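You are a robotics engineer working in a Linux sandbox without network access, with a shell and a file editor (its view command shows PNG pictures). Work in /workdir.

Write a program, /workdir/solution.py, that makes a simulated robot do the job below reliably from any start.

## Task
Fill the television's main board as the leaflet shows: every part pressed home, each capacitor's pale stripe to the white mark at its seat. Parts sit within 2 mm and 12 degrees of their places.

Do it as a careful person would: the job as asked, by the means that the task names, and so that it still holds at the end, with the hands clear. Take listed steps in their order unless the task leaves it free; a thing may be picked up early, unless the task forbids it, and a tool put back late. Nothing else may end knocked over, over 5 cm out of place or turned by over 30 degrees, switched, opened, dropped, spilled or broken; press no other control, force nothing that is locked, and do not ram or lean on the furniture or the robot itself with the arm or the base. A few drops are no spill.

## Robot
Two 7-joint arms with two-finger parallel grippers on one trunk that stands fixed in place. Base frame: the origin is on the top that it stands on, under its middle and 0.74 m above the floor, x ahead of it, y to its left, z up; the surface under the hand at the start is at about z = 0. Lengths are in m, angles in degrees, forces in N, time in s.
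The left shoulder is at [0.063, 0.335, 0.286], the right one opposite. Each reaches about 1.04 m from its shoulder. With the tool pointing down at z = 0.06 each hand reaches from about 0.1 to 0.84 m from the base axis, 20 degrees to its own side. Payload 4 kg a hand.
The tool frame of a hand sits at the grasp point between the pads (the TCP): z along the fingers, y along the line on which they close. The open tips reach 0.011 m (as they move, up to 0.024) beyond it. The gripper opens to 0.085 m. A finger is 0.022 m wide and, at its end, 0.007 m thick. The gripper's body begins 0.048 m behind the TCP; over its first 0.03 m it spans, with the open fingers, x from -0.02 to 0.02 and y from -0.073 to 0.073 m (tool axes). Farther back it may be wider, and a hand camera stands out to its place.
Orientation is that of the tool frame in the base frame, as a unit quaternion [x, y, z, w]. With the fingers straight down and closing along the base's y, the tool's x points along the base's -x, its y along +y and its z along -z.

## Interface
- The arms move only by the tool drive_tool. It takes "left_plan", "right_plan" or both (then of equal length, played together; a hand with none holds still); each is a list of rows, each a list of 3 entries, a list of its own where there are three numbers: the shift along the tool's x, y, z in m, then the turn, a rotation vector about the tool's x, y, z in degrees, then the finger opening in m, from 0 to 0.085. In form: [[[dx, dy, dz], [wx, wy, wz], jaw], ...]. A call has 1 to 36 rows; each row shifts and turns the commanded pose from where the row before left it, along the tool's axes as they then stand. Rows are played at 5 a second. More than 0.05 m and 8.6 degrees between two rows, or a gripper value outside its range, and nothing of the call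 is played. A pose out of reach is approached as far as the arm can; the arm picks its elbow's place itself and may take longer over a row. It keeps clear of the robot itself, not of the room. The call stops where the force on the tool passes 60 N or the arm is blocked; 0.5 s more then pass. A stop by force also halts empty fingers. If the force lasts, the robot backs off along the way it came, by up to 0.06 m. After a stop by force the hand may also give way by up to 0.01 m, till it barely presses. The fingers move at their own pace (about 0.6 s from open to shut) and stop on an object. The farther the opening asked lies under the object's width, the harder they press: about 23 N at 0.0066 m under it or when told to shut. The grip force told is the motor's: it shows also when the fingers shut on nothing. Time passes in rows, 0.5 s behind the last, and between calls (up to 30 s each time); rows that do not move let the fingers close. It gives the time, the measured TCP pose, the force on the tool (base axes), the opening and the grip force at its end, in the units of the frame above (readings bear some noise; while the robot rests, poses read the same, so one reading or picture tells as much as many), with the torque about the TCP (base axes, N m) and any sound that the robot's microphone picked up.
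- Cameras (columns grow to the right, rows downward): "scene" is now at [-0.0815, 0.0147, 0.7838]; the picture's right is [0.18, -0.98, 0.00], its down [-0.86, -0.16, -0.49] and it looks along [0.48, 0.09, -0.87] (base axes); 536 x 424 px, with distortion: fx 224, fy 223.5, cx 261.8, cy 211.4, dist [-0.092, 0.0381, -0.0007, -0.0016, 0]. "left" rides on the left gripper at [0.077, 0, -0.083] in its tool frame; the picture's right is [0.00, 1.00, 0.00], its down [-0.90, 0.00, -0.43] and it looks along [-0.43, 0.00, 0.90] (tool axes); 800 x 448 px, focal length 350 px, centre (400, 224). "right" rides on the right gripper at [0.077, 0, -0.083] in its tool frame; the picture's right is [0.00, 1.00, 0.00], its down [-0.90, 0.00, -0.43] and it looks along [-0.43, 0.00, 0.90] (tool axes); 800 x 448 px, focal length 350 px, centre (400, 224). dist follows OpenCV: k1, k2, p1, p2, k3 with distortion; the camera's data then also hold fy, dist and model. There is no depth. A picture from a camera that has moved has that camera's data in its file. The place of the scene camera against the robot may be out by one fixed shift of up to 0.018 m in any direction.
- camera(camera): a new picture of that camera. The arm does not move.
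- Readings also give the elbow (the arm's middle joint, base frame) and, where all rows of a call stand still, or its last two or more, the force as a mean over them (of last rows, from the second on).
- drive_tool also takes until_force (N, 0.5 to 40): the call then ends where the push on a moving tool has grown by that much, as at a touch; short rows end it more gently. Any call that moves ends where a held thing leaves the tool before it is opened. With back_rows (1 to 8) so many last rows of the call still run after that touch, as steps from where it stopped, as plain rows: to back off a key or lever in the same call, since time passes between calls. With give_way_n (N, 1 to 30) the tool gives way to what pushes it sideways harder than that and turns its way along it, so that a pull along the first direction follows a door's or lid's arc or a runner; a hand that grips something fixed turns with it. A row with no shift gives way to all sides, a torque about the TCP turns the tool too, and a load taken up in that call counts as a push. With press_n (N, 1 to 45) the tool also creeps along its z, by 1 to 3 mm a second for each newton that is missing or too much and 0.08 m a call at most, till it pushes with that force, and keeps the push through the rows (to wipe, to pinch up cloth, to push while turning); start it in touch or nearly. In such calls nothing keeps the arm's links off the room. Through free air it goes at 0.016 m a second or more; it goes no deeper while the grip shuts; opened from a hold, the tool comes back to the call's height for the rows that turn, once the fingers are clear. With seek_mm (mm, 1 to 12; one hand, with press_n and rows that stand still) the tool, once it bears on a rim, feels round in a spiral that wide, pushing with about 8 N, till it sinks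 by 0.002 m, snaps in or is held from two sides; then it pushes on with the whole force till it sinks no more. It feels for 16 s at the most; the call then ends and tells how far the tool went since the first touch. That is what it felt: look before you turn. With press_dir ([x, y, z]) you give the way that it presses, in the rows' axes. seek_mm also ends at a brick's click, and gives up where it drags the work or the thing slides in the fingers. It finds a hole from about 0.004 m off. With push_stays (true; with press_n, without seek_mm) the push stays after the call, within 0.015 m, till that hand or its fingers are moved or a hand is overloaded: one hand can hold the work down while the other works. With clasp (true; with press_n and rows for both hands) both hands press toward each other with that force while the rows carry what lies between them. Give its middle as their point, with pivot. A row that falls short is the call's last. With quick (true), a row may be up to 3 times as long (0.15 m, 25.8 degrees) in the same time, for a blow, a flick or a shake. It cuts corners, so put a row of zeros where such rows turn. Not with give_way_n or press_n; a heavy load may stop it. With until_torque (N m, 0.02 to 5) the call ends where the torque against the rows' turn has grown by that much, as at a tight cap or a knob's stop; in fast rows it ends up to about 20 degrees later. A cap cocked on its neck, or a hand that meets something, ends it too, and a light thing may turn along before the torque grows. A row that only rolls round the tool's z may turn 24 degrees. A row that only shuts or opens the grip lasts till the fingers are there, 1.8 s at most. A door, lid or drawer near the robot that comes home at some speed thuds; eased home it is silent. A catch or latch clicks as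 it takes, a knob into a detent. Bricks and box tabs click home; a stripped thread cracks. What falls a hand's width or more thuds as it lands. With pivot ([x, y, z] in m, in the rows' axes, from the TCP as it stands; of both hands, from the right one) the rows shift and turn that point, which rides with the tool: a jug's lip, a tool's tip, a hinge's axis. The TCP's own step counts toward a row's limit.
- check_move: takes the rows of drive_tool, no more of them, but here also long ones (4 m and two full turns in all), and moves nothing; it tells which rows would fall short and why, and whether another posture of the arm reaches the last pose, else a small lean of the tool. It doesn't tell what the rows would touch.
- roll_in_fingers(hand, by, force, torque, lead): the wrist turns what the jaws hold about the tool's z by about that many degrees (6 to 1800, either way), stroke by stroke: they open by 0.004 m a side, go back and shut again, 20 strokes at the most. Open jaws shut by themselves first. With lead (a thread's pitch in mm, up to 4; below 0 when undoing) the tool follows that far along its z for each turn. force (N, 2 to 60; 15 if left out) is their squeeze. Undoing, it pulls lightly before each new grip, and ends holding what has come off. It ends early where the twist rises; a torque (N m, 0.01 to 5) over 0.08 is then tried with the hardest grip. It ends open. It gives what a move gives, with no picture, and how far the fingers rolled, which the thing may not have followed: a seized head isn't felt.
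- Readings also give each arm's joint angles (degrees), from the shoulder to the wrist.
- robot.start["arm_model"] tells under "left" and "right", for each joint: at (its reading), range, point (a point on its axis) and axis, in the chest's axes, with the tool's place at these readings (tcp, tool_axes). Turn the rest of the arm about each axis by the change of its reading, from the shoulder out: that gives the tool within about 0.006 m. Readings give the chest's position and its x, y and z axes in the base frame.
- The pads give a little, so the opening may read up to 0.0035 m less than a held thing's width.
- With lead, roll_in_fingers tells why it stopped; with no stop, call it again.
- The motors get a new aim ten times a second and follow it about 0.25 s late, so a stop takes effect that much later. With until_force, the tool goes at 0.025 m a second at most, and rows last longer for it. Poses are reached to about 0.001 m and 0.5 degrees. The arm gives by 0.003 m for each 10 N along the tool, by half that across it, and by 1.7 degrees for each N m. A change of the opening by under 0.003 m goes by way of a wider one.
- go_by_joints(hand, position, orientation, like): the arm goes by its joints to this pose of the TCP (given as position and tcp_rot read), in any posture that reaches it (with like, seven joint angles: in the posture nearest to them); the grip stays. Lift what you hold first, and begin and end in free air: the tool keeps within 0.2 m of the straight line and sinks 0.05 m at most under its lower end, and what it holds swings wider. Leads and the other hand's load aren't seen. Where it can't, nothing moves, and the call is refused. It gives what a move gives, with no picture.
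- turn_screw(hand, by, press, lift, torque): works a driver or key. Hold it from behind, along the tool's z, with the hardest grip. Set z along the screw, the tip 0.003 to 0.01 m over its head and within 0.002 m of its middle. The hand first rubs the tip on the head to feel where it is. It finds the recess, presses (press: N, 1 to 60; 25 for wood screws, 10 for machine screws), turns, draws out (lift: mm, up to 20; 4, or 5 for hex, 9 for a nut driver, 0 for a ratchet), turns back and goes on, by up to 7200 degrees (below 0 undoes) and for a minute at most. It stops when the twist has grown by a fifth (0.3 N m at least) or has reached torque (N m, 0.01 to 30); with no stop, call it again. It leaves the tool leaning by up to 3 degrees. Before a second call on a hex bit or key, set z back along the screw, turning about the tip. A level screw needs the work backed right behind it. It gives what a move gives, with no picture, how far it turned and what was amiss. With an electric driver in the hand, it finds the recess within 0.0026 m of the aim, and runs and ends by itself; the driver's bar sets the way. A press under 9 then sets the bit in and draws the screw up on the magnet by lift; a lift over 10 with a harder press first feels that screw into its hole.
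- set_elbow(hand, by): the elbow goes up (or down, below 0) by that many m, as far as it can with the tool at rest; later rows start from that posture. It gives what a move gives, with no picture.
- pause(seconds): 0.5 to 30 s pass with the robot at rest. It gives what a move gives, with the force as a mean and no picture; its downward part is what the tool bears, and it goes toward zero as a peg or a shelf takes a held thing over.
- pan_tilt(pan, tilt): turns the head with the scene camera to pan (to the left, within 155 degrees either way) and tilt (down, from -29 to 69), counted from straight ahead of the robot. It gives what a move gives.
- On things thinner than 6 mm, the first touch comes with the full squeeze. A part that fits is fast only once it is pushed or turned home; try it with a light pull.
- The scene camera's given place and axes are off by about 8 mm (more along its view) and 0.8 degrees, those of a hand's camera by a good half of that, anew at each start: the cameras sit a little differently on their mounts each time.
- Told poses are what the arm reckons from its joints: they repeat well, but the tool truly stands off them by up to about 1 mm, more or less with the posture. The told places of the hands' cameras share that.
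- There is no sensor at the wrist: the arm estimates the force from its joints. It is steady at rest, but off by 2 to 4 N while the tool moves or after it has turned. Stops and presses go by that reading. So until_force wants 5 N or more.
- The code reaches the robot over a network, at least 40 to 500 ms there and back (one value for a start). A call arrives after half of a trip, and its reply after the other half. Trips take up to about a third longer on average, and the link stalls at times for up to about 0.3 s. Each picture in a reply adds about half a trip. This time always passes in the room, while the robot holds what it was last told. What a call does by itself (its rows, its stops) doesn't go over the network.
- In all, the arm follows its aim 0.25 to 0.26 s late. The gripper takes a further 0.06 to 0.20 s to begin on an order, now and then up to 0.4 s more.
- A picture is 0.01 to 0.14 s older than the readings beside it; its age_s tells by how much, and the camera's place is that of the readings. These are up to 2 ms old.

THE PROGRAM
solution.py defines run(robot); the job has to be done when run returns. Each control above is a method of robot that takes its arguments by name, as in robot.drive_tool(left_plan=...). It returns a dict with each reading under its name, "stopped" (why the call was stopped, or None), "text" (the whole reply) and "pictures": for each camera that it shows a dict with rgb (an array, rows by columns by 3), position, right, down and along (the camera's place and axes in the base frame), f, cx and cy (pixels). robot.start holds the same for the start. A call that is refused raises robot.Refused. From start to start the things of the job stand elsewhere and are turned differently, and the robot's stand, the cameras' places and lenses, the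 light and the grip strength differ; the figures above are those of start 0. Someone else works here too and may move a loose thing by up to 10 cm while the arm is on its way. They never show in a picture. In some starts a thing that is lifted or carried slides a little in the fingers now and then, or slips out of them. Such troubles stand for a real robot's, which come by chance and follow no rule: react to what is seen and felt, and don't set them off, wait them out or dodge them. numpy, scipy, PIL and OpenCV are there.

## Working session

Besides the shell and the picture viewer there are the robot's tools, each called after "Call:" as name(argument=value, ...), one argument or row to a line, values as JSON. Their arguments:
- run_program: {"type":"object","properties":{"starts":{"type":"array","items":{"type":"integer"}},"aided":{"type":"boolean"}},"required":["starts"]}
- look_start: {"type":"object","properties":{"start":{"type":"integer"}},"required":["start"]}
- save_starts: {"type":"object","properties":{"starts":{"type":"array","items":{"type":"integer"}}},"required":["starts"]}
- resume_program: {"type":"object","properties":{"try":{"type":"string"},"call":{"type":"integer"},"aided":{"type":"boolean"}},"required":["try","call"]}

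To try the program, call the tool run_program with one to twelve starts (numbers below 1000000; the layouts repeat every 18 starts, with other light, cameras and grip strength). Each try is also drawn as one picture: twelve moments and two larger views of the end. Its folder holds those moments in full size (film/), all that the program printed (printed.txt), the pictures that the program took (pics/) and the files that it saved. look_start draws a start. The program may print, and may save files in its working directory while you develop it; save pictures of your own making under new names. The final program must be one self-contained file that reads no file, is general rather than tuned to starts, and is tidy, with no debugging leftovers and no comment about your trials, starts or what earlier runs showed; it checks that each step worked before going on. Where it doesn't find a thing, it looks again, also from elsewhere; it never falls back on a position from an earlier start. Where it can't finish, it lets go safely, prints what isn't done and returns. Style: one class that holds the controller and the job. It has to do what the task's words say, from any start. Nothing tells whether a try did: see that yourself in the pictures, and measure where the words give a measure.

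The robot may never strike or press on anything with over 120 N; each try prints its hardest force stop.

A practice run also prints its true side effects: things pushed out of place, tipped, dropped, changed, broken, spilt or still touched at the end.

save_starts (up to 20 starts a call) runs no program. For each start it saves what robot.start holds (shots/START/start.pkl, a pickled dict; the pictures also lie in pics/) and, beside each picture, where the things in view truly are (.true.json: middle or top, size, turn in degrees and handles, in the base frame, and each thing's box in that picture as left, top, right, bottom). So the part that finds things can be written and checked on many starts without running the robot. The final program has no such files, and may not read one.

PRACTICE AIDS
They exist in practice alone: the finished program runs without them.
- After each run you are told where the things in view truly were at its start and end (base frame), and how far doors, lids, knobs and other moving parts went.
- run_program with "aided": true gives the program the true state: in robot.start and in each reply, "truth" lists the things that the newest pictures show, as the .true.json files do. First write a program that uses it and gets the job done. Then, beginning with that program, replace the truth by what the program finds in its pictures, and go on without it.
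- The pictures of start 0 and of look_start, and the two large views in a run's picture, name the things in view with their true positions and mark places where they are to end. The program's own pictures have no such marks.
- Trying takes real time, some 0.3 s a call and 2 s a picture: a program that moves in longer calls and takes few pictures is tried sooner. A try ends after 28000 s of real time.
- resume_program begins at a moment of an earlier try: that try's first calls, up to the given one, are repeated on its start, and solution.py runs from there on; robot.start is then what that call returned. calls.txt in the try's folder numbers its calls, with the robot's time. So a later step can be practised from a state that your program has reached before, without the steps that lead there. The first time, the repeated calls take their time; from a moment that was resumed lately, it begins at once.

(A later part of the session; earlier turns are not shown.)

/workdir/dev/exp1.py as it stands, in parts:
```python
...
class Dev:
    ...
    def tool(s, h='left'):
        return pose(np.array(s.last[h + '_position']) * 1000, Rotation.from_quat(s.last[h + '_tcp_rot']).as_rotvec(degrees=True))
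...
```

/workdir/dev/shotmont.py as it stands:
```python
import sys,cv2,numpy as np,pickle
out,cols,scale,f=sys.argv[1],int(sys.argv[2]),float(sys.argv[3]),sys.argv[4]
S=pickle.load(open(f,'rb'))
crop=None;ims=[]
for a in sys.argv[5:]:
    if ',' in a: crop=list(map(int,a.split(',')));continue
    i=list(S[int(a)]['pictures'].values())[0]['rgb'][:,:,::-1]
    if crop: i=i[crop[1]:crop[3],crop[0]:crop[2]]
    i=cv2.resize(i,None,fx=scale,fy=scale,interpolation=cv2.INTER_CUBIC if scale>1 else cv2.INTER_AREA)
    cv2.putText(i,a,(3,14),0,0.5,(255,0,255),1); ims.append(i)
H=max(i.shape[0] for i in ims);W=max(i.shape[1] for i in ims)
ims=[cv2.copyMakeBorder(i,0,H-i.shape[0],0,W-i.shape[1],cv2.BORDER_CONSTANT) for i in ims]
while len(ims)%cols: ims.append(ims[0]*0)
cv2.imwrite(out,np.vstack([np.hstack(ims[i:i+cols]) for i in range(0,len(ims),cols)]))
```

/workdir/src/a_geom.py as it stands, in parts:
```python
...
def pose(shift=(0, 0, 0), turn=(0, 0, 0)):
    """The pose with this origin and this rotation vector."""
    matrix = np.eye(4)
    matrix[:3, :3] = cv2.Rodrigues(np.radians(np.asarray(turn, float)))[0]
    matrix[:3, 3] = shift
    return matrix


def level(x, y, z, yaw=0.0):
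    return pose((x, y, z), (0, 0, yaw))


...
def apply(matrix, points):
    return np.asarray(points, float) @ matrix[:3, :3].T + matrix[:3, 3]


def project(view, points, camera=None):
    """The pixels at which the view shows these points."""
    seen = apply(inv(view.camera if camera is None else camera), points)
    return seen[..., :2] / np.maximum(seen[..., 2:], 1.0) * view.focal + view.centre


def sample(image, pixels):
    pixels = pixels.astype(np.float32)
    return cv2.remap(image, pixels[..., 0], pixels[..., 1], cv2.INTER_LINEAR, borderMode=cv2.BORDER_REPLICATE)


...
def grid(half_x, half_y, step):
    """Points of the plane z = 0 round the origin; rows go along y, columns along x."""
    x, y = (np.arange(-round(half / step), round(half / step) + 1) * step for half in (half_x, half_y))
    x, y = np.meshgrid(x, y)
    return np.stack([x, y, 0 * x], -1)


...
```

```bash
cd /workdir; cut -c1-260 runs/008_start5/printed.txt | head -120
```

```text
cal 23.386053884141475 30 [392.39 117.54  20.85] [   0.04   -0.5  -133.33]
cal 23.26679440332335 29 [392.22 115.45  21.11] [  -0.3    -0.34 -133.36]
cal 21.001205739021525 27 [392.55 115.07  20.72] [  -0.39    0.18 -133.34]
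cal 21.806386412434108 29 [390.07 115.2   21.31] [   0.05    0.46 -133.32]
mount [  -1.06    1.36    2.07    0.36   -0.09    0.17  391.24  116.35   19.07 -133.53    0.07   -0.04   -0.15   -0.03    0.03   -0.07    0.01    0.08    0.02   -0.05   -0.07    0.24] 0.3855188017018528
fuse 4
   at rel [ 0.26 -0.68 40.9 ] F [-1.2, -0.7, 1.8] w 0.0272 0.0 [] 24.0
   shut rel [ 0.4  -0.26 41.2 ] F [-1.2, -0.8, 1.6] w 0.0109 36.0 [] 26.0
   pull rel [-0.11  0.8  51.  ] F [-1.5, -1.6, 1.7] w 0.0109 35.4 [] 27.5
   lifted rel [ -0.03  -0.68 135.3 ] F [1.1, -0.8, 1.7] w 0.0109 35.6 [] 28.9
   board 19 (array([0.  , 0.15, 0.09]), array([-0.  ,  0.01, -0.01]))
   near rel [0.03 0.72 9.34] F [0.9, -1.3, 2.8] w 0.0109 36.0 [] 34.6
   touch rel [ 0.36 -0.07  6.54] F [-3.5, 0.2, -0.4] w 0.0109 35.4 ["stopped in row 5 (left hand): the force on the tool changed by as much as was asked; the commanded pose now lies on the row's line, as far along as the tool got"] 36.5
   press12 rel [ 0.36 -0.21  1.14] F [-4.8, 0.4, 7.7] w 0.0109 35.8 ['heard: snap'] 38.5
   press25 rel [ 0.36 -0.21  0.74] F [-7.4, 2.7, 25.3] w 0.0109 35.8 [] 40.6
   relax rel [ 0.36 -0.21  0.84] F [-5.7, 1.2, 12.7] w 0.0109 35.9 [] 41.8
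   open rel [ 0.28 -0.28  0.74] F [-1.0, 0.7, 0.5] w 0.0188 0.1 [] 44.5
   truth fuse carrier [ 0.07 -0.48] -133.0 0 [0.014, 0.037]
fuse 10
   at rel [-0.39 -0.22 40.6 ] F [-0.9, 0.3, 0.2] w 0.0272 0.0 [] 53.4
   shut rel [-0.25 -0.08 41.  ] F [-0.8, 0.1, -0.1] w 0.0112 35.7 [] 55.4
   pull rel [ 0.03  0.21 51.  ] F [-0.4, 0.2, -0.8] w 0.0112 36.0 [] 56.9
   lifted rel [ -0.03  -0.29 135.5 ] F [-2.0, -1.1, -0.4] w 0.0112 36.0 [] 58.3
   board 13 (array([ 0.11, -0.05,  0.09]), array([-0.01,  0.01,  0.02]))
   near rel [-0.68 -0.21 10.45] F [-1.2, 0.1, 1.1] w 0.0109 35.9 [] 64.4
   touch rel [ 0.17 -0.24  8.45] F [-1.2, -0.4, -0.4] w 0.0109 35.6 ["stopped in row 3 (left hand): the force on the tool changed by as much as was asked; the commanded pose now lies on the row's line, as far along as the tool got"] 65.8
   press12 rel [ 0.02 -0.37  0.85] F [-3.2, -0.6, 8.8] w 0.0109 36.4 ['heard: snap'] 67.9
   press25 rel [ 0.09 -0.45  0.75] F [-5.4, 2.0, 26.3] w 0.0109 35.8 [] 70.0
   relax rel [ 0.09 -0.45  0.85] F [-3.8, 0.3, 13.8] w 0.0109 35.6 [] 71.2
   open rel [ 0.09 -0.45  0.85] F [0.0, -1.1, -0.8] w 0.0188 0.1 [] 73.8
   truth fuse carrier [0.32 0.04] -133.0 0 [0.013, 0.037]
coil 16
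   at rel [ 0.52 -0.16 42.6 ] F [-0.2, -0.9, -1.8] w 0.0305 0.1 [] 83.1
   shut rel [ 0.16 -0.23 43.1 ] F [-0.1, -0.8, -1.8] w 0.014 35.7 [] 85.1
   pull rel [-0.05 -0.02 53.  ] F [-0.2, -1.1, -2.9] w 0.014 35.7 [] 86.5
   lifted rel [  0.52   0.69 135.4 ] F [0.2, -2.2, -1.7] w 0.014 36.4 [] 88.2
   board 23 (array([-0.03, -0.12, -0.24]), array([-0.  ,  0.03, -0.01]))
   near rel [ 0.83 -0.27 10.29] F [-1.6, -2.5, -0.7] w 0.014 36.4 [] 94.2
   touch rel [ 0.11 -0.54  4.19] F [-0.3, 0.7, -0.8] w 0.014 35.4 ["stopped in row 6 (left hand): the force on the tool changed by as much as was asked; the commanded pose now lies on the row's line, as far along as the tool got"] 96.3
   press12 rel [ 0.11 -0.68  0.89] F [-3.4, 2.9, 13.4] w 0.014 35.9 ['heard: snap'] 98.3
   press25 rel [ 0.11 -0.68  0.79] F [-5.7, 4.3, 25.1] w 0.014 35.4 [] 100.4
   relax rel [ 0.11 -0.68  0.79] F [-3.0, 3.3, 14.1] w 0.014 35.8 [] 101.6
   open rel [ 0.11 -0.68  0.79] F [0.6, 1.3, -0.9] w 0.0221 0.0 [] 104.3
   truth coil can [ 0.12 -0.4 ] -133.0 0 [0.013, 0.042]
coil 22
   at rel [-0.61  0.61 42.7 ] F [0.1, 1.5, 0.4] w 0.0305 0.1 [] 113.7
   shut rel [-0.68  0.26 43.  ] F [0.2, 1.8, 0.7] w 0.014 35.6 [] 115.9
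   pull rel [-0.4   0.26 52.9 ] F [0.2, 2.2, -0.2] w 0.014 35.3 [] 117.3
   lifted rel [  0.59   0.12 135.3 ] F [2.1, 1.5, -0.9] w 0.014 35.3 [] 119.0
   board 13 (array([-0.07, -0.11, -0.06]), array([ 0.02, -0.  ,  0.  ]))
   near rel [-0.03 -0.35 10.55] F [1.9, 2.3, -0.6] w 0.014 35.5 [] 125.1
   touch rel [-0.04 -0.77  4.05] F [0.7, -0.3, -1.4] w 0.014 35.5 ["stopped in row 5 (left hand): the force on the tool changed by as much as was asked; the commanded pose now lies on the row's line, as far along as the tool got"] 127.1
   press12 rel [-0.24 -0.56  0.65] F [-2.1, 3.0, 11.6] w 0.014 36.0 ['heard: snap'] 129.1
   press25 rel [-0.24 -0.56  0.65] F [-5.0, 2.9, 24.8] w 0.014 35.6 [] 131.2
   relax rel [-0.17 -0.49  0.65] F [-2.7, 3.3, 14.2] w 0.014 35.8 [] 132.5
   open rel [-0.18 -0.63  0.65] F [0.7, -0.6, -0.3] w 0.0221 0.0 [] 135.2
   truth coil can [ 0.81 -0.79] -134.0 0 [0.014, 0.042]
relay 28
   at rel [-0.84  0.31 43.1 ] F [-0.5, -1.6, 0.2] w 0.0325 0.1 [] 144.1
   shut rel [-0.55  0.31 42.4 ] F [-0.6, -1.0, -0.3] w 0.016 35.6 [] 146.4
   pull rel [-0.2  -0.18 53.4 ] F [-0.4, -0.7, -0.9] w 0.016 35.9 [] 147.8
   lifted rel [ -0.34   0.24 135.4 ] F [-0.5, -0.3, 0.2] w 0.016 35.8 [] 149.3
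   board 11 (array([ 0.  ,  0.07, -0.05]), array([-0.  ,  0.04, -0.01]))
   near rel [0.44 0.07 9.6 ] F [0.1, -0.6, 1.5] w 0.016 36.1 [] 156.7
   touch rel [-0.22 -0.69  4.5 ] F [-0.1, -0.4, -2.5] w 0.016 36.0 ["stopped in row 6 (left hand): the force on the tool changed by as much as was asked; the commanded pose now lies on the row's line, as far along as the tool got"] 158.7
   press12 rel [-0.08 -0.69  0.5 ] F [-3.2, 3.1, 11.8] w 0.016 35.6 ['heard: snap'] 160.7
   press25 rel [-0.08 -0.69  0.5 ] F [-5.6, 3.9, 24.4] w 0.016 36.3 [] 162.8
   relax rel [-0.14 -0.62  0.5 ] F [-3.1, 3.0, 12.3] w 0.016 36.5 [] 164.0
   open rel [-0.95 -1.52  0.3 ] F [-0.4, -0.7, -0.9] w 0.0235 0.0 [] 167.2
   truth relay [-0.14 -0.62] -133.0 0 [0.014, 0.042]
delay 34
   at rel [-0.77 -0.14 45.3 ] F [1.3, 0.8, 0.6] w 0.0252 0.1 [] 176.1
   shut rel [-0.63  0.28 45.5 ] F [1.3, 0.9, 0.5] w 0.0087 35.9 [] 178.2
   pull rel [ 0.15  0.21 55.3 ] F [1.4, -0.6, 0.1] w 0.0087 36.0 [] 179.6
   lifted rel [  0.5   -0.43 135.3 ] F [-0.2, 0.0, -1.6] w 0.0087 35.3 [] 180.9
   board 6 (array([ 0.14, -0.01, -0.1 ]), array([0.01, 0.02, 0.01]))
   near rel [-0.41 -0.45 10.21] F [-0.6, 1.6, 1.2] w 0.0087 35.5 [] 187.2
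   touch rel [-0.55 -0.44  6.01] F [-0.4, 0.9, -3.3] w 0.0087 35.8 ["stopped in row 5 (left hand): the force on the tool changed by as much as was asked; the commanded pose now lies on the row's line, as far along as the tool got"] 189.0
   press12 rel [-0.61 -0.09  3.91] F [-4.8, 3.1, 11.4] w 0.0087 35.6 ['heard: snap'] 191.1
   press25 rel [-0.61 -0.09  3.81] F [-6.9, 4.1, 25.6] w 0.0087 35.6 [] 193.1
   relax rel [-0.61 -0.09  3.91] F [-6.1, 3.2, 14.2] w 0.0087 35.8 [] 194.4
   open rel [-0.69 -0.16  3.81] F [-0.8, 0.0, -1.2] w 0.0168 0.0 [] 196.9
   truth delay line [-0.33  0.05] -133.0 0 [0.014, 0.048]
short 40
   at rel [-0.42  0.68 46.9 ] F [-0.2, -0.7, -0.4] w 0.0384 0.1 [] 205.4
   shut rel [-0.07  0.9  47.4 ] F [-0.2, -0.1, -0.8] w 0.0221 36.3 [] 207.4
   pull rel [-0.2  -0.09 56.9 ] F [0.0, -0.9, -3.6] w 0.0221 36.3 [] 208.9
   lifted rel [  0.36   0.34 134.8 ] F [-0.4, -0.9, -0.8] w 0.0221 35.9 [] 210.2
   board 8 (array([-0.02, -0.05,  0.16]), array([-0.03,  0.02, -0.04]))
   near rel [-0.24  0.21 10.15] F [-0.6, 0.4, -1.4] w 0.0221 35.9 [] 216.2
   touch rel [ 0.1  -0.43  6.45] F [-0.1, 1.3, -0.2] w 0.0221 35.7 ["stopped in row 4 (left hand): the force on the tool changed by as much as was asked; the commanded pose now lies on the row's line, as far along as the tool got"] 217.9
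   press12 rel [-0.18 -0.14  1.45] F [-4.0, 3.6, 10.1] w 0.0221 35.8 ['heard: snap'] 220.1
   press25 rel [-0.25 -0.35 -0.45] F [-6.0, 4.8, 24.3] w 0.0221 35.7 [] 222.1
   relax rel [-0.25 -0.35 -0.45] F [-5.6, 3.1, 13.8] w 0.0221 35.9 [] 223.3
   open rel [-0.26 -0.49 -0.45] F [-1.6, -0.1, -0.4] w 0.0305 0.0 [] 225.8
   truth short capacitor [ 0.39 -0.16] -133.0 0 [0.014, 0.05]
short 46
   at rel [-0.14 -0.88 46.4 ] F [-1.1, -0.6, -0.3] w 0.0384 0.1 [] 234.6
   shut rel [-0.07 -0.81 46.5 ] F [-1.1, -1.5, -0.6] w 0.0221 35.3 [] 236.8
   pull rel [-0.51  0.6  57.5 ] F [-0.6, -0.2, -0.5] w 0.0221 35.8 [] 238.3
   lifted rel [ -0.29  -0.46 134.8 ] F [-0.2, -0.9, -1.3] w 0.0221 35.6 [] 239.6
   board 9 (array([ 0.21,  0.38, -0.17]), array([-0.02,  0.  ,  0.06]))
   near rel [ 0.57 -0.21 10.31] F [1.6, 1.0, 0.6] w 0.0221 36.2 [] 246.1
   touch rel [-0.09 -0.83  5.01] F [0.0, -1.2, -3.0] w 0.0221 35.8 ["stopped in row 5 (left hand): the force on the tool changed by as much as was asked; the commanded pose now lies on the row's line, as far along as the tool got"] 248.0
   press12 rel [ 0.2  -0.7   0.81] F [-2.8, 2.3, 11.7] w 0.0221 35.8 ['heard: snap'] 250.1
   press25 rel [ 0.06 -0.56  0.11] F [-4.9, 2.9, 23.9] w 0.0221 35.9 [] 252.1
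   relax rel [ 0.06 -0.56  0.11] F [-3.8, 1.9, 15.0] w 0.0221 35.9 [] 253.3
   open rel [ 0.13 -0.63  0.11] F [-1.5, -1.6, -0.6] w 0.0305 0.1 [] 255.8
   truth short capacitor [-0.16 -0.9 ] -133.0 0 [0.014, 0.05]
yellow 52
   at rel [-0.03 -0.04 65.2 ] F [-1.7, -1.5, -0.3] w 0.028 0.0 [] 265.0
   shut rel [ 0.19  0.17 65.6 ] F [-1.0, -1.1, -0.8] w 0.012 35.7 [] 267.2
   pull rel [ 0.19  0.17 74.8 ] F [-0.9, -1.8, -0.8] w 0.012 35.8 [] 268.7
   lifted rel [ -0.17   0.24 135.5 ] F [-1.4, -2.1, -0.3] w 0.012 35.3 [] 270.1
   board 8 (array([-0.79, -0.14,  0.24]), array([ 0.01,  0.01, -0.03]))
   near rel [ 0.16  0.71 10.47] F [0.7, -0.5, 0.5] w 0.012 35.5 [] 275.1
   touch rel [ 1.18 -0.95  6.37] F [1.0, -1.0, -0.2] w 0.012 36.3 ["stopped in row 6 (left hand): the force on the tool changed by as much as was asked; the commanded pose now lies on the row's line, as far along as the tool got"] 277.1
   press12 rel [ 0.69 -0.86  5.27] F [-4.2, 1.1, 11.5] w 0.012 35.9 [] 279.2
   press25 rel [ 0.52 -1.85 -0.53] F [-9.5, 4.0, 26.0] w 0.012 35.8 ['heard: snap'] 281.3
   relax rel [ 0.52 -1.85 -0.53] F [-6.7, 2.5, 16.5] w 0.012 36.2 [] 282.5
```

```bash
cd /workdir; sed -e 's/\["stopped in row.*got"\]/STOP/' runs/008_start5/printed.txt | cut -c1-160 | sed -n '121,200p' | grep -v -E "lifted|   at rel|relax"; python3 dev/shotmont.py tmp/a.png 3 0.8 runs/008_start5/shots.pkl 55 56 57 61 62 63 67 68 69 91 92 105
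```

```text
   open rel [ 0.59 -2.06 -0.63] F [0.9, -1.6, -0.8] w 0.0199 0.1 [] 285.0
   truth yellow signal card [ 0.36 -2.55] -133.0 0 [0.022, 0.074]
blue 58
   shut rel [ 0.12 -0.05 65.1 ] F [-0.2, 0.2, -1.4] w 0.012 35.7 [] 295.8
   pull rel [-0.3  -0.19 74.8 ] F [-0.5, 0.4, -1.2] w 0.012 36.1 [] 297.2
   board 10 (array([ 0.3 , -0.15, -0.06]), array([ 0.01,  0.01, -0.04]))
   near rel [-0.59  0.02 10.83] F [-1.5, -1.8, 1.2] w 0.012 36.1 [] 304.6
   touch rel [-0.17  0.01  7.03] F [-1.4, 0.1, 0.6] w 0.012 35.9 STOP 306.5
   press12 rel [-0.3   0.44  6.93] F [-4.3, 1.3, 12.0] w 0.012 35.9 [] 308.5
   press25 rel [-0.21  1.07  6.83] F [-6.4, 2.9, 25.1] w 0.012 35.9 [] 310.6
   open rel [-0.08  0.79  6.93] F [-0.9, 0.0, -0.1] w 0.0196 0.0 [] 314.3
   truth blue signal card [29.79  1.6 ] 46.0 105 [0.021, 0.046]
red 64
   shut rel [ 0.42  0.14 65.7 ] F [0.7, 1.5, -2.6] w 0.012 35.7 [] 324.3
   pull rel [ 0.14  0.14 74.4 ] F [1.5, 1.2, -2.4] w 0.012 36.1 [] 325.8
   board 11 (array([-0.05,  0.16,  0.03]), array([0.01, 0.03, 0.02]))
   near rel [ 0.01  0.44 11.  ] F [-0.6, 1.6, -2.8] w 0.012 36.0 [] 332.7
   touch rel [0.15 0.29 9.  ] F [-0.3, -0.2, 0.2] w 0.012 36.3 STOP 334.4
   press12 rel [0.09 0.65 9.  ] F [-3.4, 1.7, 11.6] w 0.012 35.9 [] 336.4
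   press25 rel [0.1  0.93 8.8 ] F [-6.2, 4.1, 24.0] w 0.012 35.8 [] 338.5
   open rel [0.16 0.58 8.8 ] F [-0.4, 0.7, -0.5] w 0.0199 0.1 [] 342.2
   truth blue signal card [-4.82  2.19] 46.0 95 [0.024, 0.04]
green 70
   shut rel [-0.    0.07 65.5 ] F [0.4, -0.4, 2.3] w 0.012 35.7 [] 351.6
   pull rel [-0.15 -0.21 74.8 ] F [-0.5, -0.9, 1.4] w 0.012 35.6 [] 353.1
   board 13 (array([ 0.12, -0.07,  0.04]), array([ 0.03, -0.01,  0.03]))
   near rel [-0.15 -0.06 11.36] F [0.2, -3.3, 1.4] w 0.012 35.7 [] 360.0
   touch rel [-0.22 -0.27 11.36] F [-0.3, -0.1, 0.8] w 0.012 35.5 STOP 361.4
   press12 rel [ 0.02  0.79 10.86] F [-2.7, 2.1, 12.1] w 0.012 35.1 [] 363.5
   press25 rel [ 0.05  2.06 10.76] F [-4.6, 3.6, 25.1] w 0.012 35.2 [] 365.5
   open rel [-0.16  2.13 10.36] F [-0.2, 0.8, -0.8] w 0.0199 0.0 [] 369.4
   truth green signal card [2.81 1.92] -134.0 4 [0.032, 0.085]
tall 76
   shut rel [ 0.2 -0.2 55.4] F [-1.5, 2.0, 0.9] w 0.0249 35.4 [] 380.4
   pull rel [-0.86  0.28 64.9 ] F [-2.4, 1.6, 0.7] w 0.0249 35.8 [] 381.9
   board 5 (array([ 0.07,  0.18, -0.05]), array([-0.  ,  0.  , -0.01]))
   near rel [-0.04 -0.79 10.01] F [0.1, 2.0, -0.1] w 0.0249 36.3 [] 388.7
   touch rel [ 0.33 -0.45  6.41] F [0.2, -0.5, 0.6] w 0.0249 35.6 STOP 390.4
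   press12 rel [ 0.68 -0.38  4.31] F [-0.8, 0.9, 11.3] w 0.0249 35.8 [] 392.5
   press25 rel [ 0.54 -0.24  1.41] F [-2.4, 4.2, 24.9] w 0.0249 35.9 ['heard: snap'] 394.5
   open rel [ 0.54 -0.38  1.31] F [1.0, -0.5, 1.1] w 0.0336 0.0 [] 398.4
   truth tall capacitor [-0.03 -0.65] -134.0 0 [0.014, 0.06]
tall 82
   shut rel [ 0.48  0.13 54.7 ] F [-1.0, 1.7, 1.0] w 0.0249 35.4 [] 408.1
   pull rel [-0.16  0.77 65.7 ] F [-0.9, 1.0, -1.0] w 0.0249 35.6 [] 409.6
   board 3 (array([-0.01, -0.01, -0.03]), array([-0.  , -0.  , -0.01]))
   near rel [ 0.44 -0.83 10.54] F [0.7, 0.6, 1.4] w 0.0249 35.9 [] 416.6
   touch rel [ 0.17 -0.54  6.04] F [-1.2, -1.3, -1.5] w 0.0249 35.7 STOP 418.4
   press12 rel [ 0.59 -0.41  0.84] F [-4.5, 0.9, 9.4] w 0.0249 35.6 ['heard: snap'] 420.5
   press25 rel [ 0.53 -0.2   0.14] F [-7.5, 3.0, 24.8] w 0.0249 35.4 [] 422.6
   open rel [ 0.53 -0.34  0.14] F [-1.0, -0.2, -0.8] w 0.0336 0.0 [] 426.2
   truth tall capacitor [-0.12 -0.82] -133.0 0 [0.014, 0.06]
sink 88
   shut rel [-0.11  0.75 60.8 ] F [-1.1, -0.6, -0.6] w 0.0339 36.0 [] 437.1
   pull rel [ 0.31  0.18 71.4 ] F [-1.8, -0.2, -1.7] w 0.0339 35.5 [] 438.6
   board 6 (array([-0.04,  0.14,  0.17]), array([0.  , 0.  , 0.03]))
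   near rel [ 1.22  3.46 19.67] F [-3.2, -0.7, 20.3] w 0.0339 35.9 [] 446.7
   touch rel [ 1.59  6.85 16.07] F [-0.2, -0.9, -0.1] w 0.0339 36.1 STOP 448.6
   press12 rel [ 1.34  8.13 15.77] F [-1.6, -0.1, 11.0] w 0.0339 35.6 [] 450.6
   press25 rel [ 0.96 12.74 12.57] F [-0.2, -1.0, 23.5] w 0.0339 35.9 [] 452.7
   open rel [ 1.07 11.74 12.47] F [-0.2, -0.3, 0.1] w 0.042 0.0 [] 456.4
   truth green signal card [-10.14  -3.6 ] 46.0 104 [0.02, 0.044]
```

View /workdir/tmp/a.png

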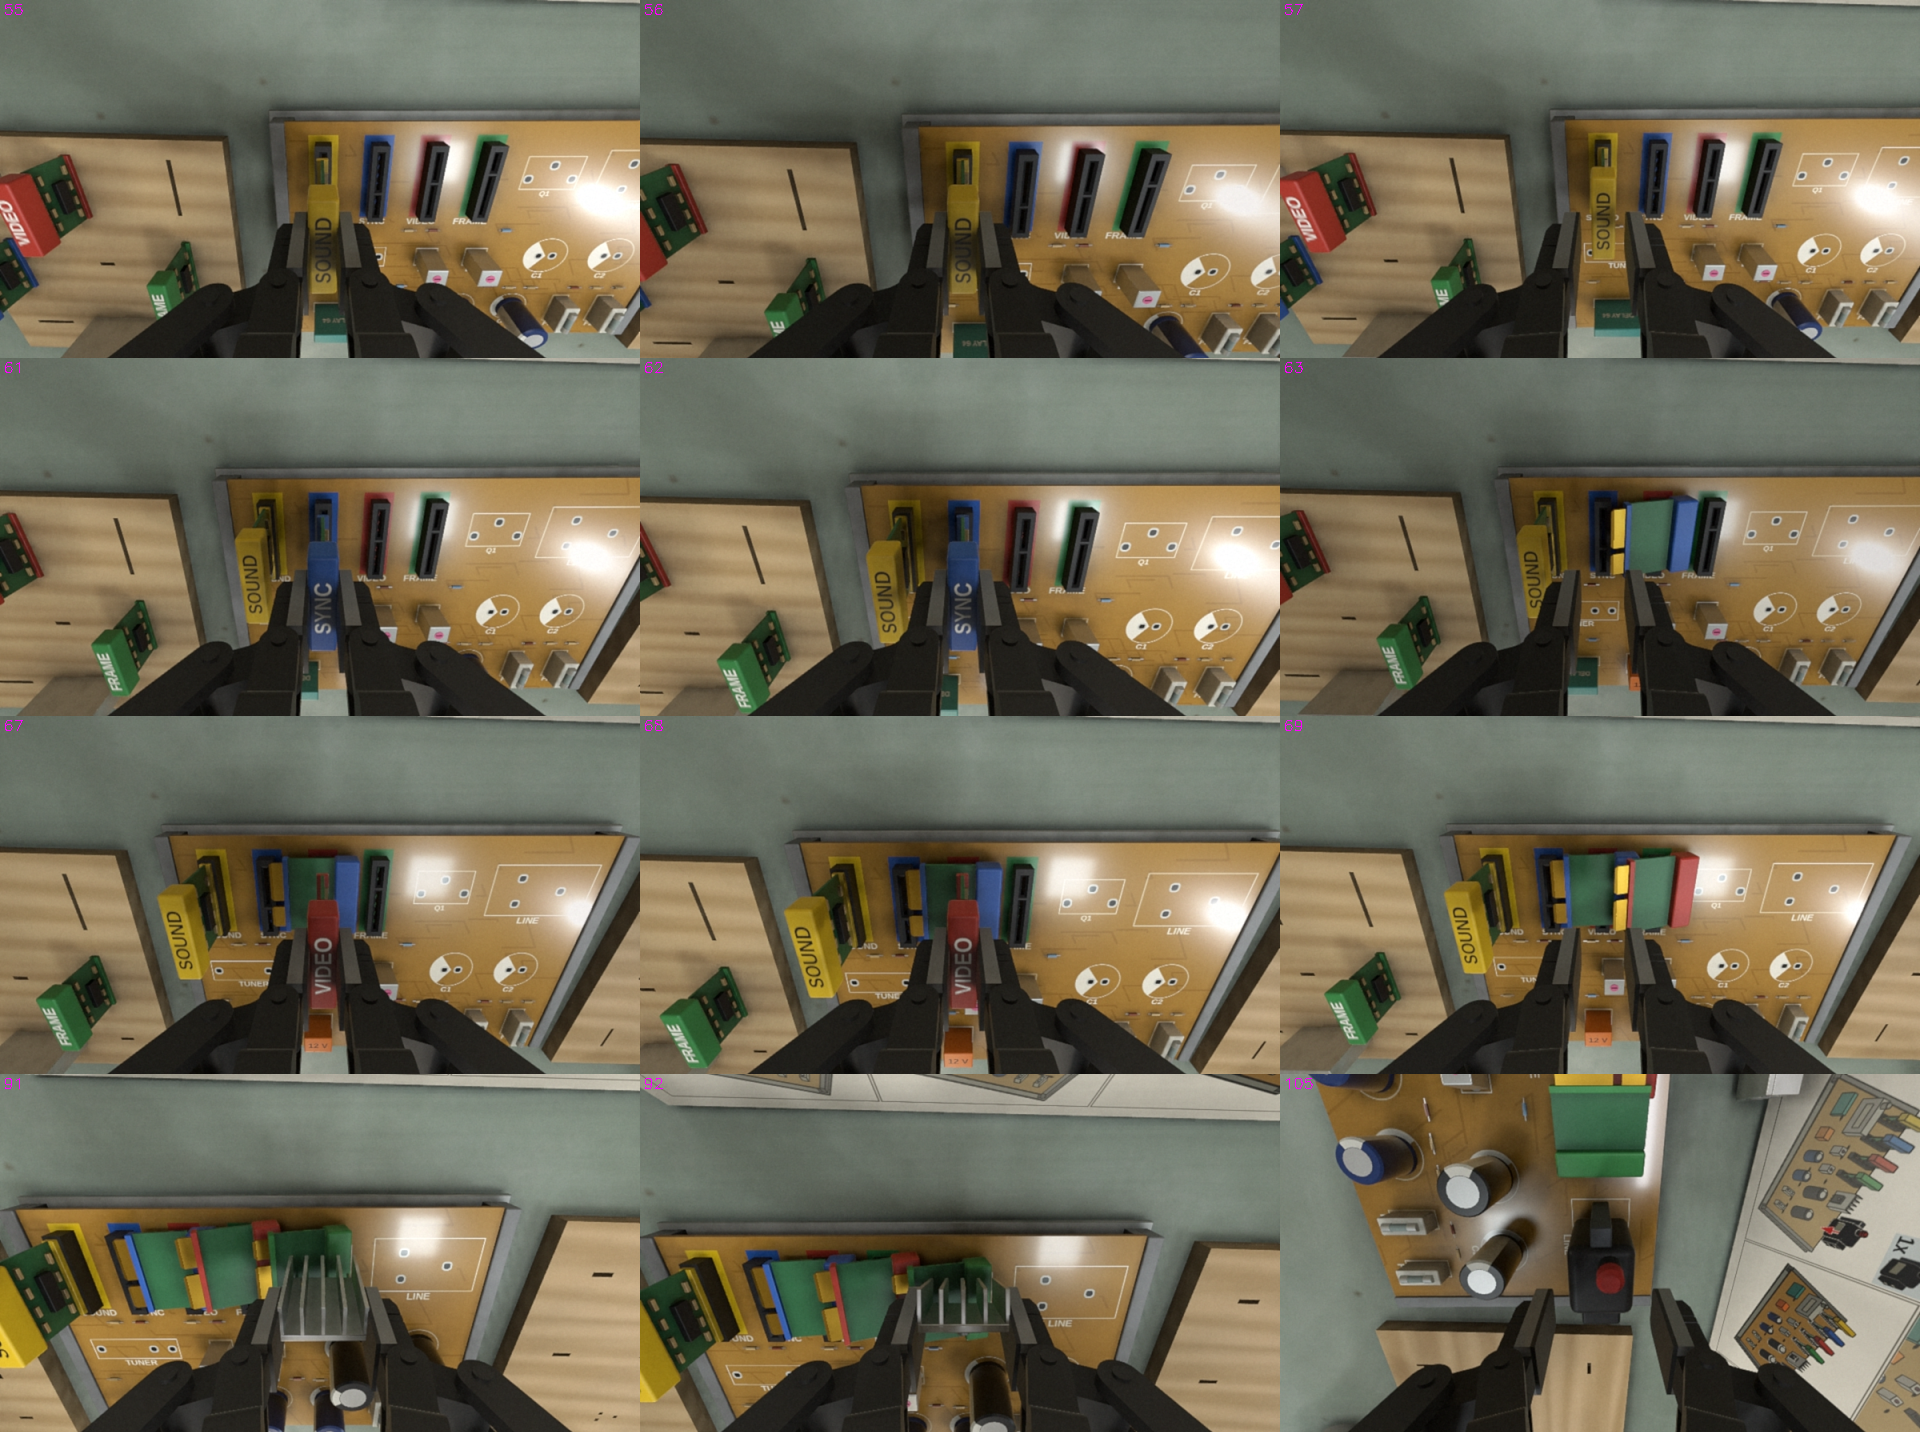

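```bash
cd /workdir; L=""; for b in 4 16 28 34 40 52 76 88 94 100; do L="$L $((b+1))"; done; M=""; for b in 4 16 28 34 40 52 76 88 94 100; do M="$M $((b+3))"; done; python3 dev/shotmont.py tmp/a.png 7 1.5 runs/008_start5/shots.pkl 310,170,495,400 $L $M
```

```text
(no output)
```

View /workdir/tmp/a.png

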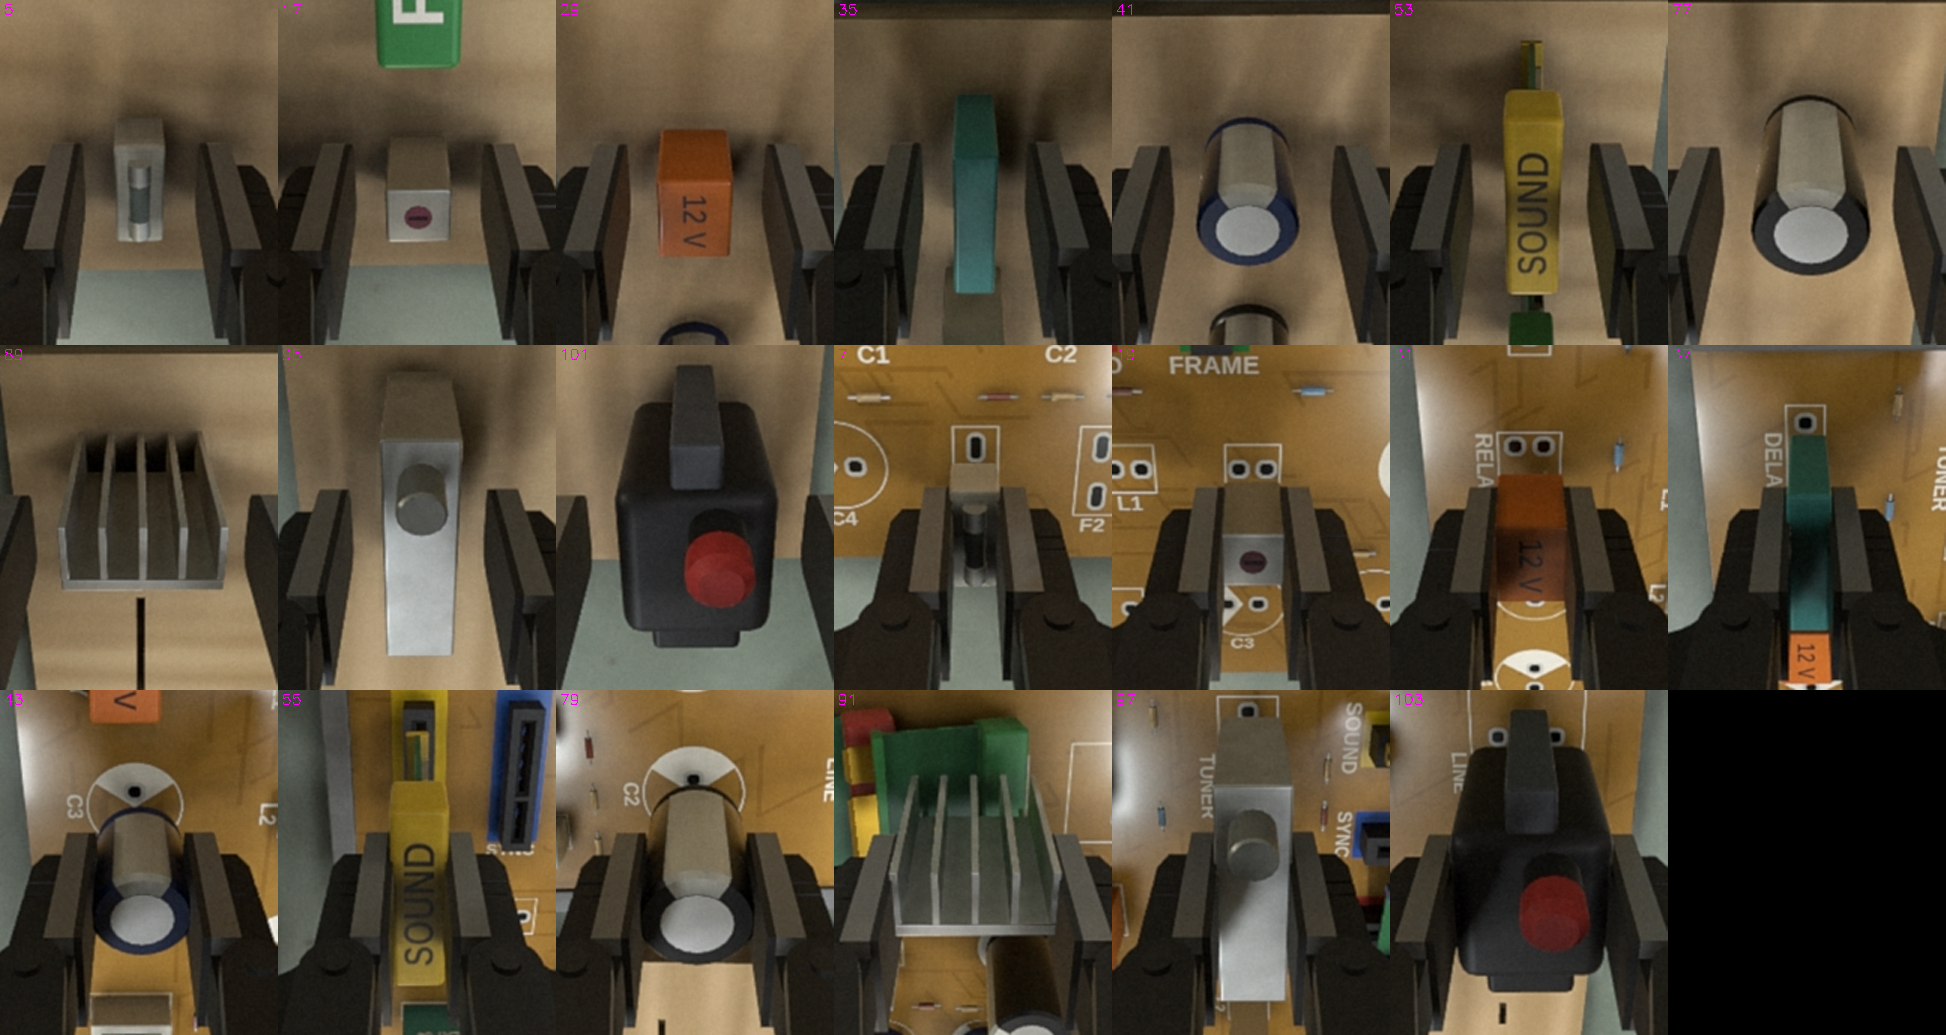

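```bash
cd /workdir; cat > dev/data.py <<'EOF'
import pickle, sys, time
for f in ('a_geom','b_model','c_board','d_parts'):
    try: exec(open(f'/workdir/src/{f}.py').read())
    except FileNotFoundError: pass
np.set_printoptions(precision=2, suppress=True, linewidth=200)
def load(f, mounts=None):
    out=[]
    for s in pickle.load(open(f,'rb')):
        h=list(s['pictures'])[0]; p=s['pictures'][h]
        told = pose(np.array(p['position']) * 1000, Rotation.from_matrix(np.array([p['right'], p['down'], p['along']]).T).as_rotvec(degrees=True))
        m=mounts[h] if mounts else s['mount']
        v=Record(rgb8=p['rgb'], rgb=np.float32(p['rgb']), told=told, camera=told@m, focal=p['f'], centre=np.array([p['cx'], p['cy']]) - .5, tag=s.get('tag',''), truth=s.get('truth'), hand=h)
        if 'state' in s:
            st=s['state']; v.tool=pose(np.array(st[h + '_position']) * 1000, Rotation.from_quat(st[h + '_tcp_rot']).as_rotvec(degrees=True)); v.jaw=st[h+'_width']*1000
        else:
            v.tool=told@inv(np.array([[0,-.903,-.43,77],[1,0,0,0],[0,-.43,.903,-83],[0,0,0,1]])); v.jaw=85
        out.append(v)
    return out
def sheet(ims,cols,path='/workdir/tmp/a.png'):
    H=max(i.shape[0] for i in ims);W=max(i.shape[1] for i in ims)
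    ims=[cv2.copyMakeBorder(np.uint8(np.clip(i,0,255)),0,H-i.shape[0],0,W-i.shape[1],cv2.BORDER_CONSTANT) for i in ims]
    while len(ims)%cols: ims.append(ims[0]*0)
    cv2.imwrite(path,np.vstack([np.hstack(ims[i:i+cols]) for i in range(0,len(ims),cols)])[:,:,::-1])
EOF
cat > tmp/t4.py <<'EOF'
exec(open('dev/data.py').read())
V=load('runs/008_start5/shots.pkl')
for i,v in enumerate(V):
    if v.tag.endswith((' at','lifted','hover')):
        t=min(v.truth[1:],key=lambda t:norm(np.array(t['centre'])*1000-v.tool[:3,3]))
        print(v.tag,apply(inv(v.tool),np.array(t['centre'])*1000).round(1),t['tilt'],end='\n' if 'hover' in v.tag else ' | ')
del V
Bv,m,k,H,e=pickle.load(open('tmp/ba.pkl','rb'))
V=load('runs/004_start5/shots.pkl',{'left':pose(m[0,:3],m[0,3:]),'right':pose(m[1,:3],m[1,3:])})
B=level(*Bv[:3],Bv[5])@inv(level(.515,.61,0,.537))
ims=[]
for i in (10,7,1):
    v=V[i];v.focal=349.92;v.centre=v.centre+k[0,1:3];v.camera=pose(e[i][:3])@v.camera
    im=sample(v.rgb,project(v,apply(B,grid(64,32,.1)+[-61,55,11.5])))
    im=np.uint8((im/255)**.5*255)
    for x in (-112,-78,-44,-10):
        for y in (-27,-24,0,24,27): cv2.drawMarker(im,((x+61+64)*10,(y+32)*10),(255,0,255),cv2.MARKER_CROSS,12)
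    ims.append(cv2.resize(im[::-1],None,fx=.6,fy=.6,interpolation=cv2.INTER_AREA))
sheet(ims,2)
EOF
python3 tmp/t4.py
```

```text
fuse at [ 0.9  0.  22.9] 0 | fuse lifted [-0.  -0.4 23.3] 0 | fuse hover [-0.   0.  23.1] 0
fuse at [ 0.7  0.4 22.6] 0 | fuse lifted [ 0.6 -0.1 23.5] 0 | fuse hover [-0.3 -0.8 23.1] 0
coil at [-0.1  0.  21.6] 0 | coil lifted [-0.2 -0.5 22.4] 0 | coil hover [ 0.2 -0.4 22.2] 0
coil at [-0.8 -0.8 21.7] 0 | coil lifted [-1.1 -0.4 22.3] 0 | coil hover [-1.2 -0.3 22.3] 0
relay at [-0.9 -0.4 22.1] 0 | relay lifted [-1.2  0.5 22.4] 0 | relay hover [-0.9 -0.2 21.6] 0
delay at [-0.4  0.1 21.3] 0 | delay lifted [-0.5  0.5 24.3] 0 | delay hover [-0.4 -0.1 23.2] 0
short at [-0.1 -0.7 21.9] 0 | short lifted [ 0.5 -0.3 21.8] 1 | short hover [-0.1  0.6 22.6] 1
short at [ 0.   0.7 21.4] 0 | short lifted [-0.1  0.2 21.8] 1 | short hover [-0.8  0.1 22.1] 1
yellow at [ 0.4  0.2 34.2] 0 | yellow lifted [-0.6 -0.4 34.5] 0 | yellow hover [-0.9 -0.6 34.6] 0
blue at [-0.4 -0.7 33.8] 0 | blue lifted [ 0.6  0.  34.7] 1 | blue hover [ 0.4 -0.3 33.1] 1
red at [-0.4 -0.1 34.3] 0 | red lifted [ 0.5  0.3 35. ] 0 | red hover [ 0.6 -0.  33.6] 0
green at [ 0.5  0.1 33.9] 0 | green lifted [ 0.2  0.  34.2] 1 | green hover [ 0.2  0.1 34.3] 1
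tall at [ 0.4  1.1 25. ] 0 | tall lifted [-0.1  0.3 26.2] 0 | tall hover [ 0.1 -0.8 25.3] 0
tall at [ 0.9 -0.3 24.1] 0 | tall lifted [ 0.9  0.4 25.5] 0 | tall hover [ 0.4 -0.2 25.1] 0
sink at [-136.2   66.8   25.8] 0 | sink lifted [-135.9   65.9  101.1] 0 | sink hover [ -0.8 -10.2  56.2] 104
tuner at [-0.4  0.5 26. ] 0 | tuner lifted [ 0.6  0.6 26.3] 0 | tuner hover [ 0.2 -0.  25.2] 0
line at [245.2 -58.3  30.8] 0 | line lifted [245.1 -56.2  98.6] 0 | line hover [ -2.5 -64.8  55.8] 0
```

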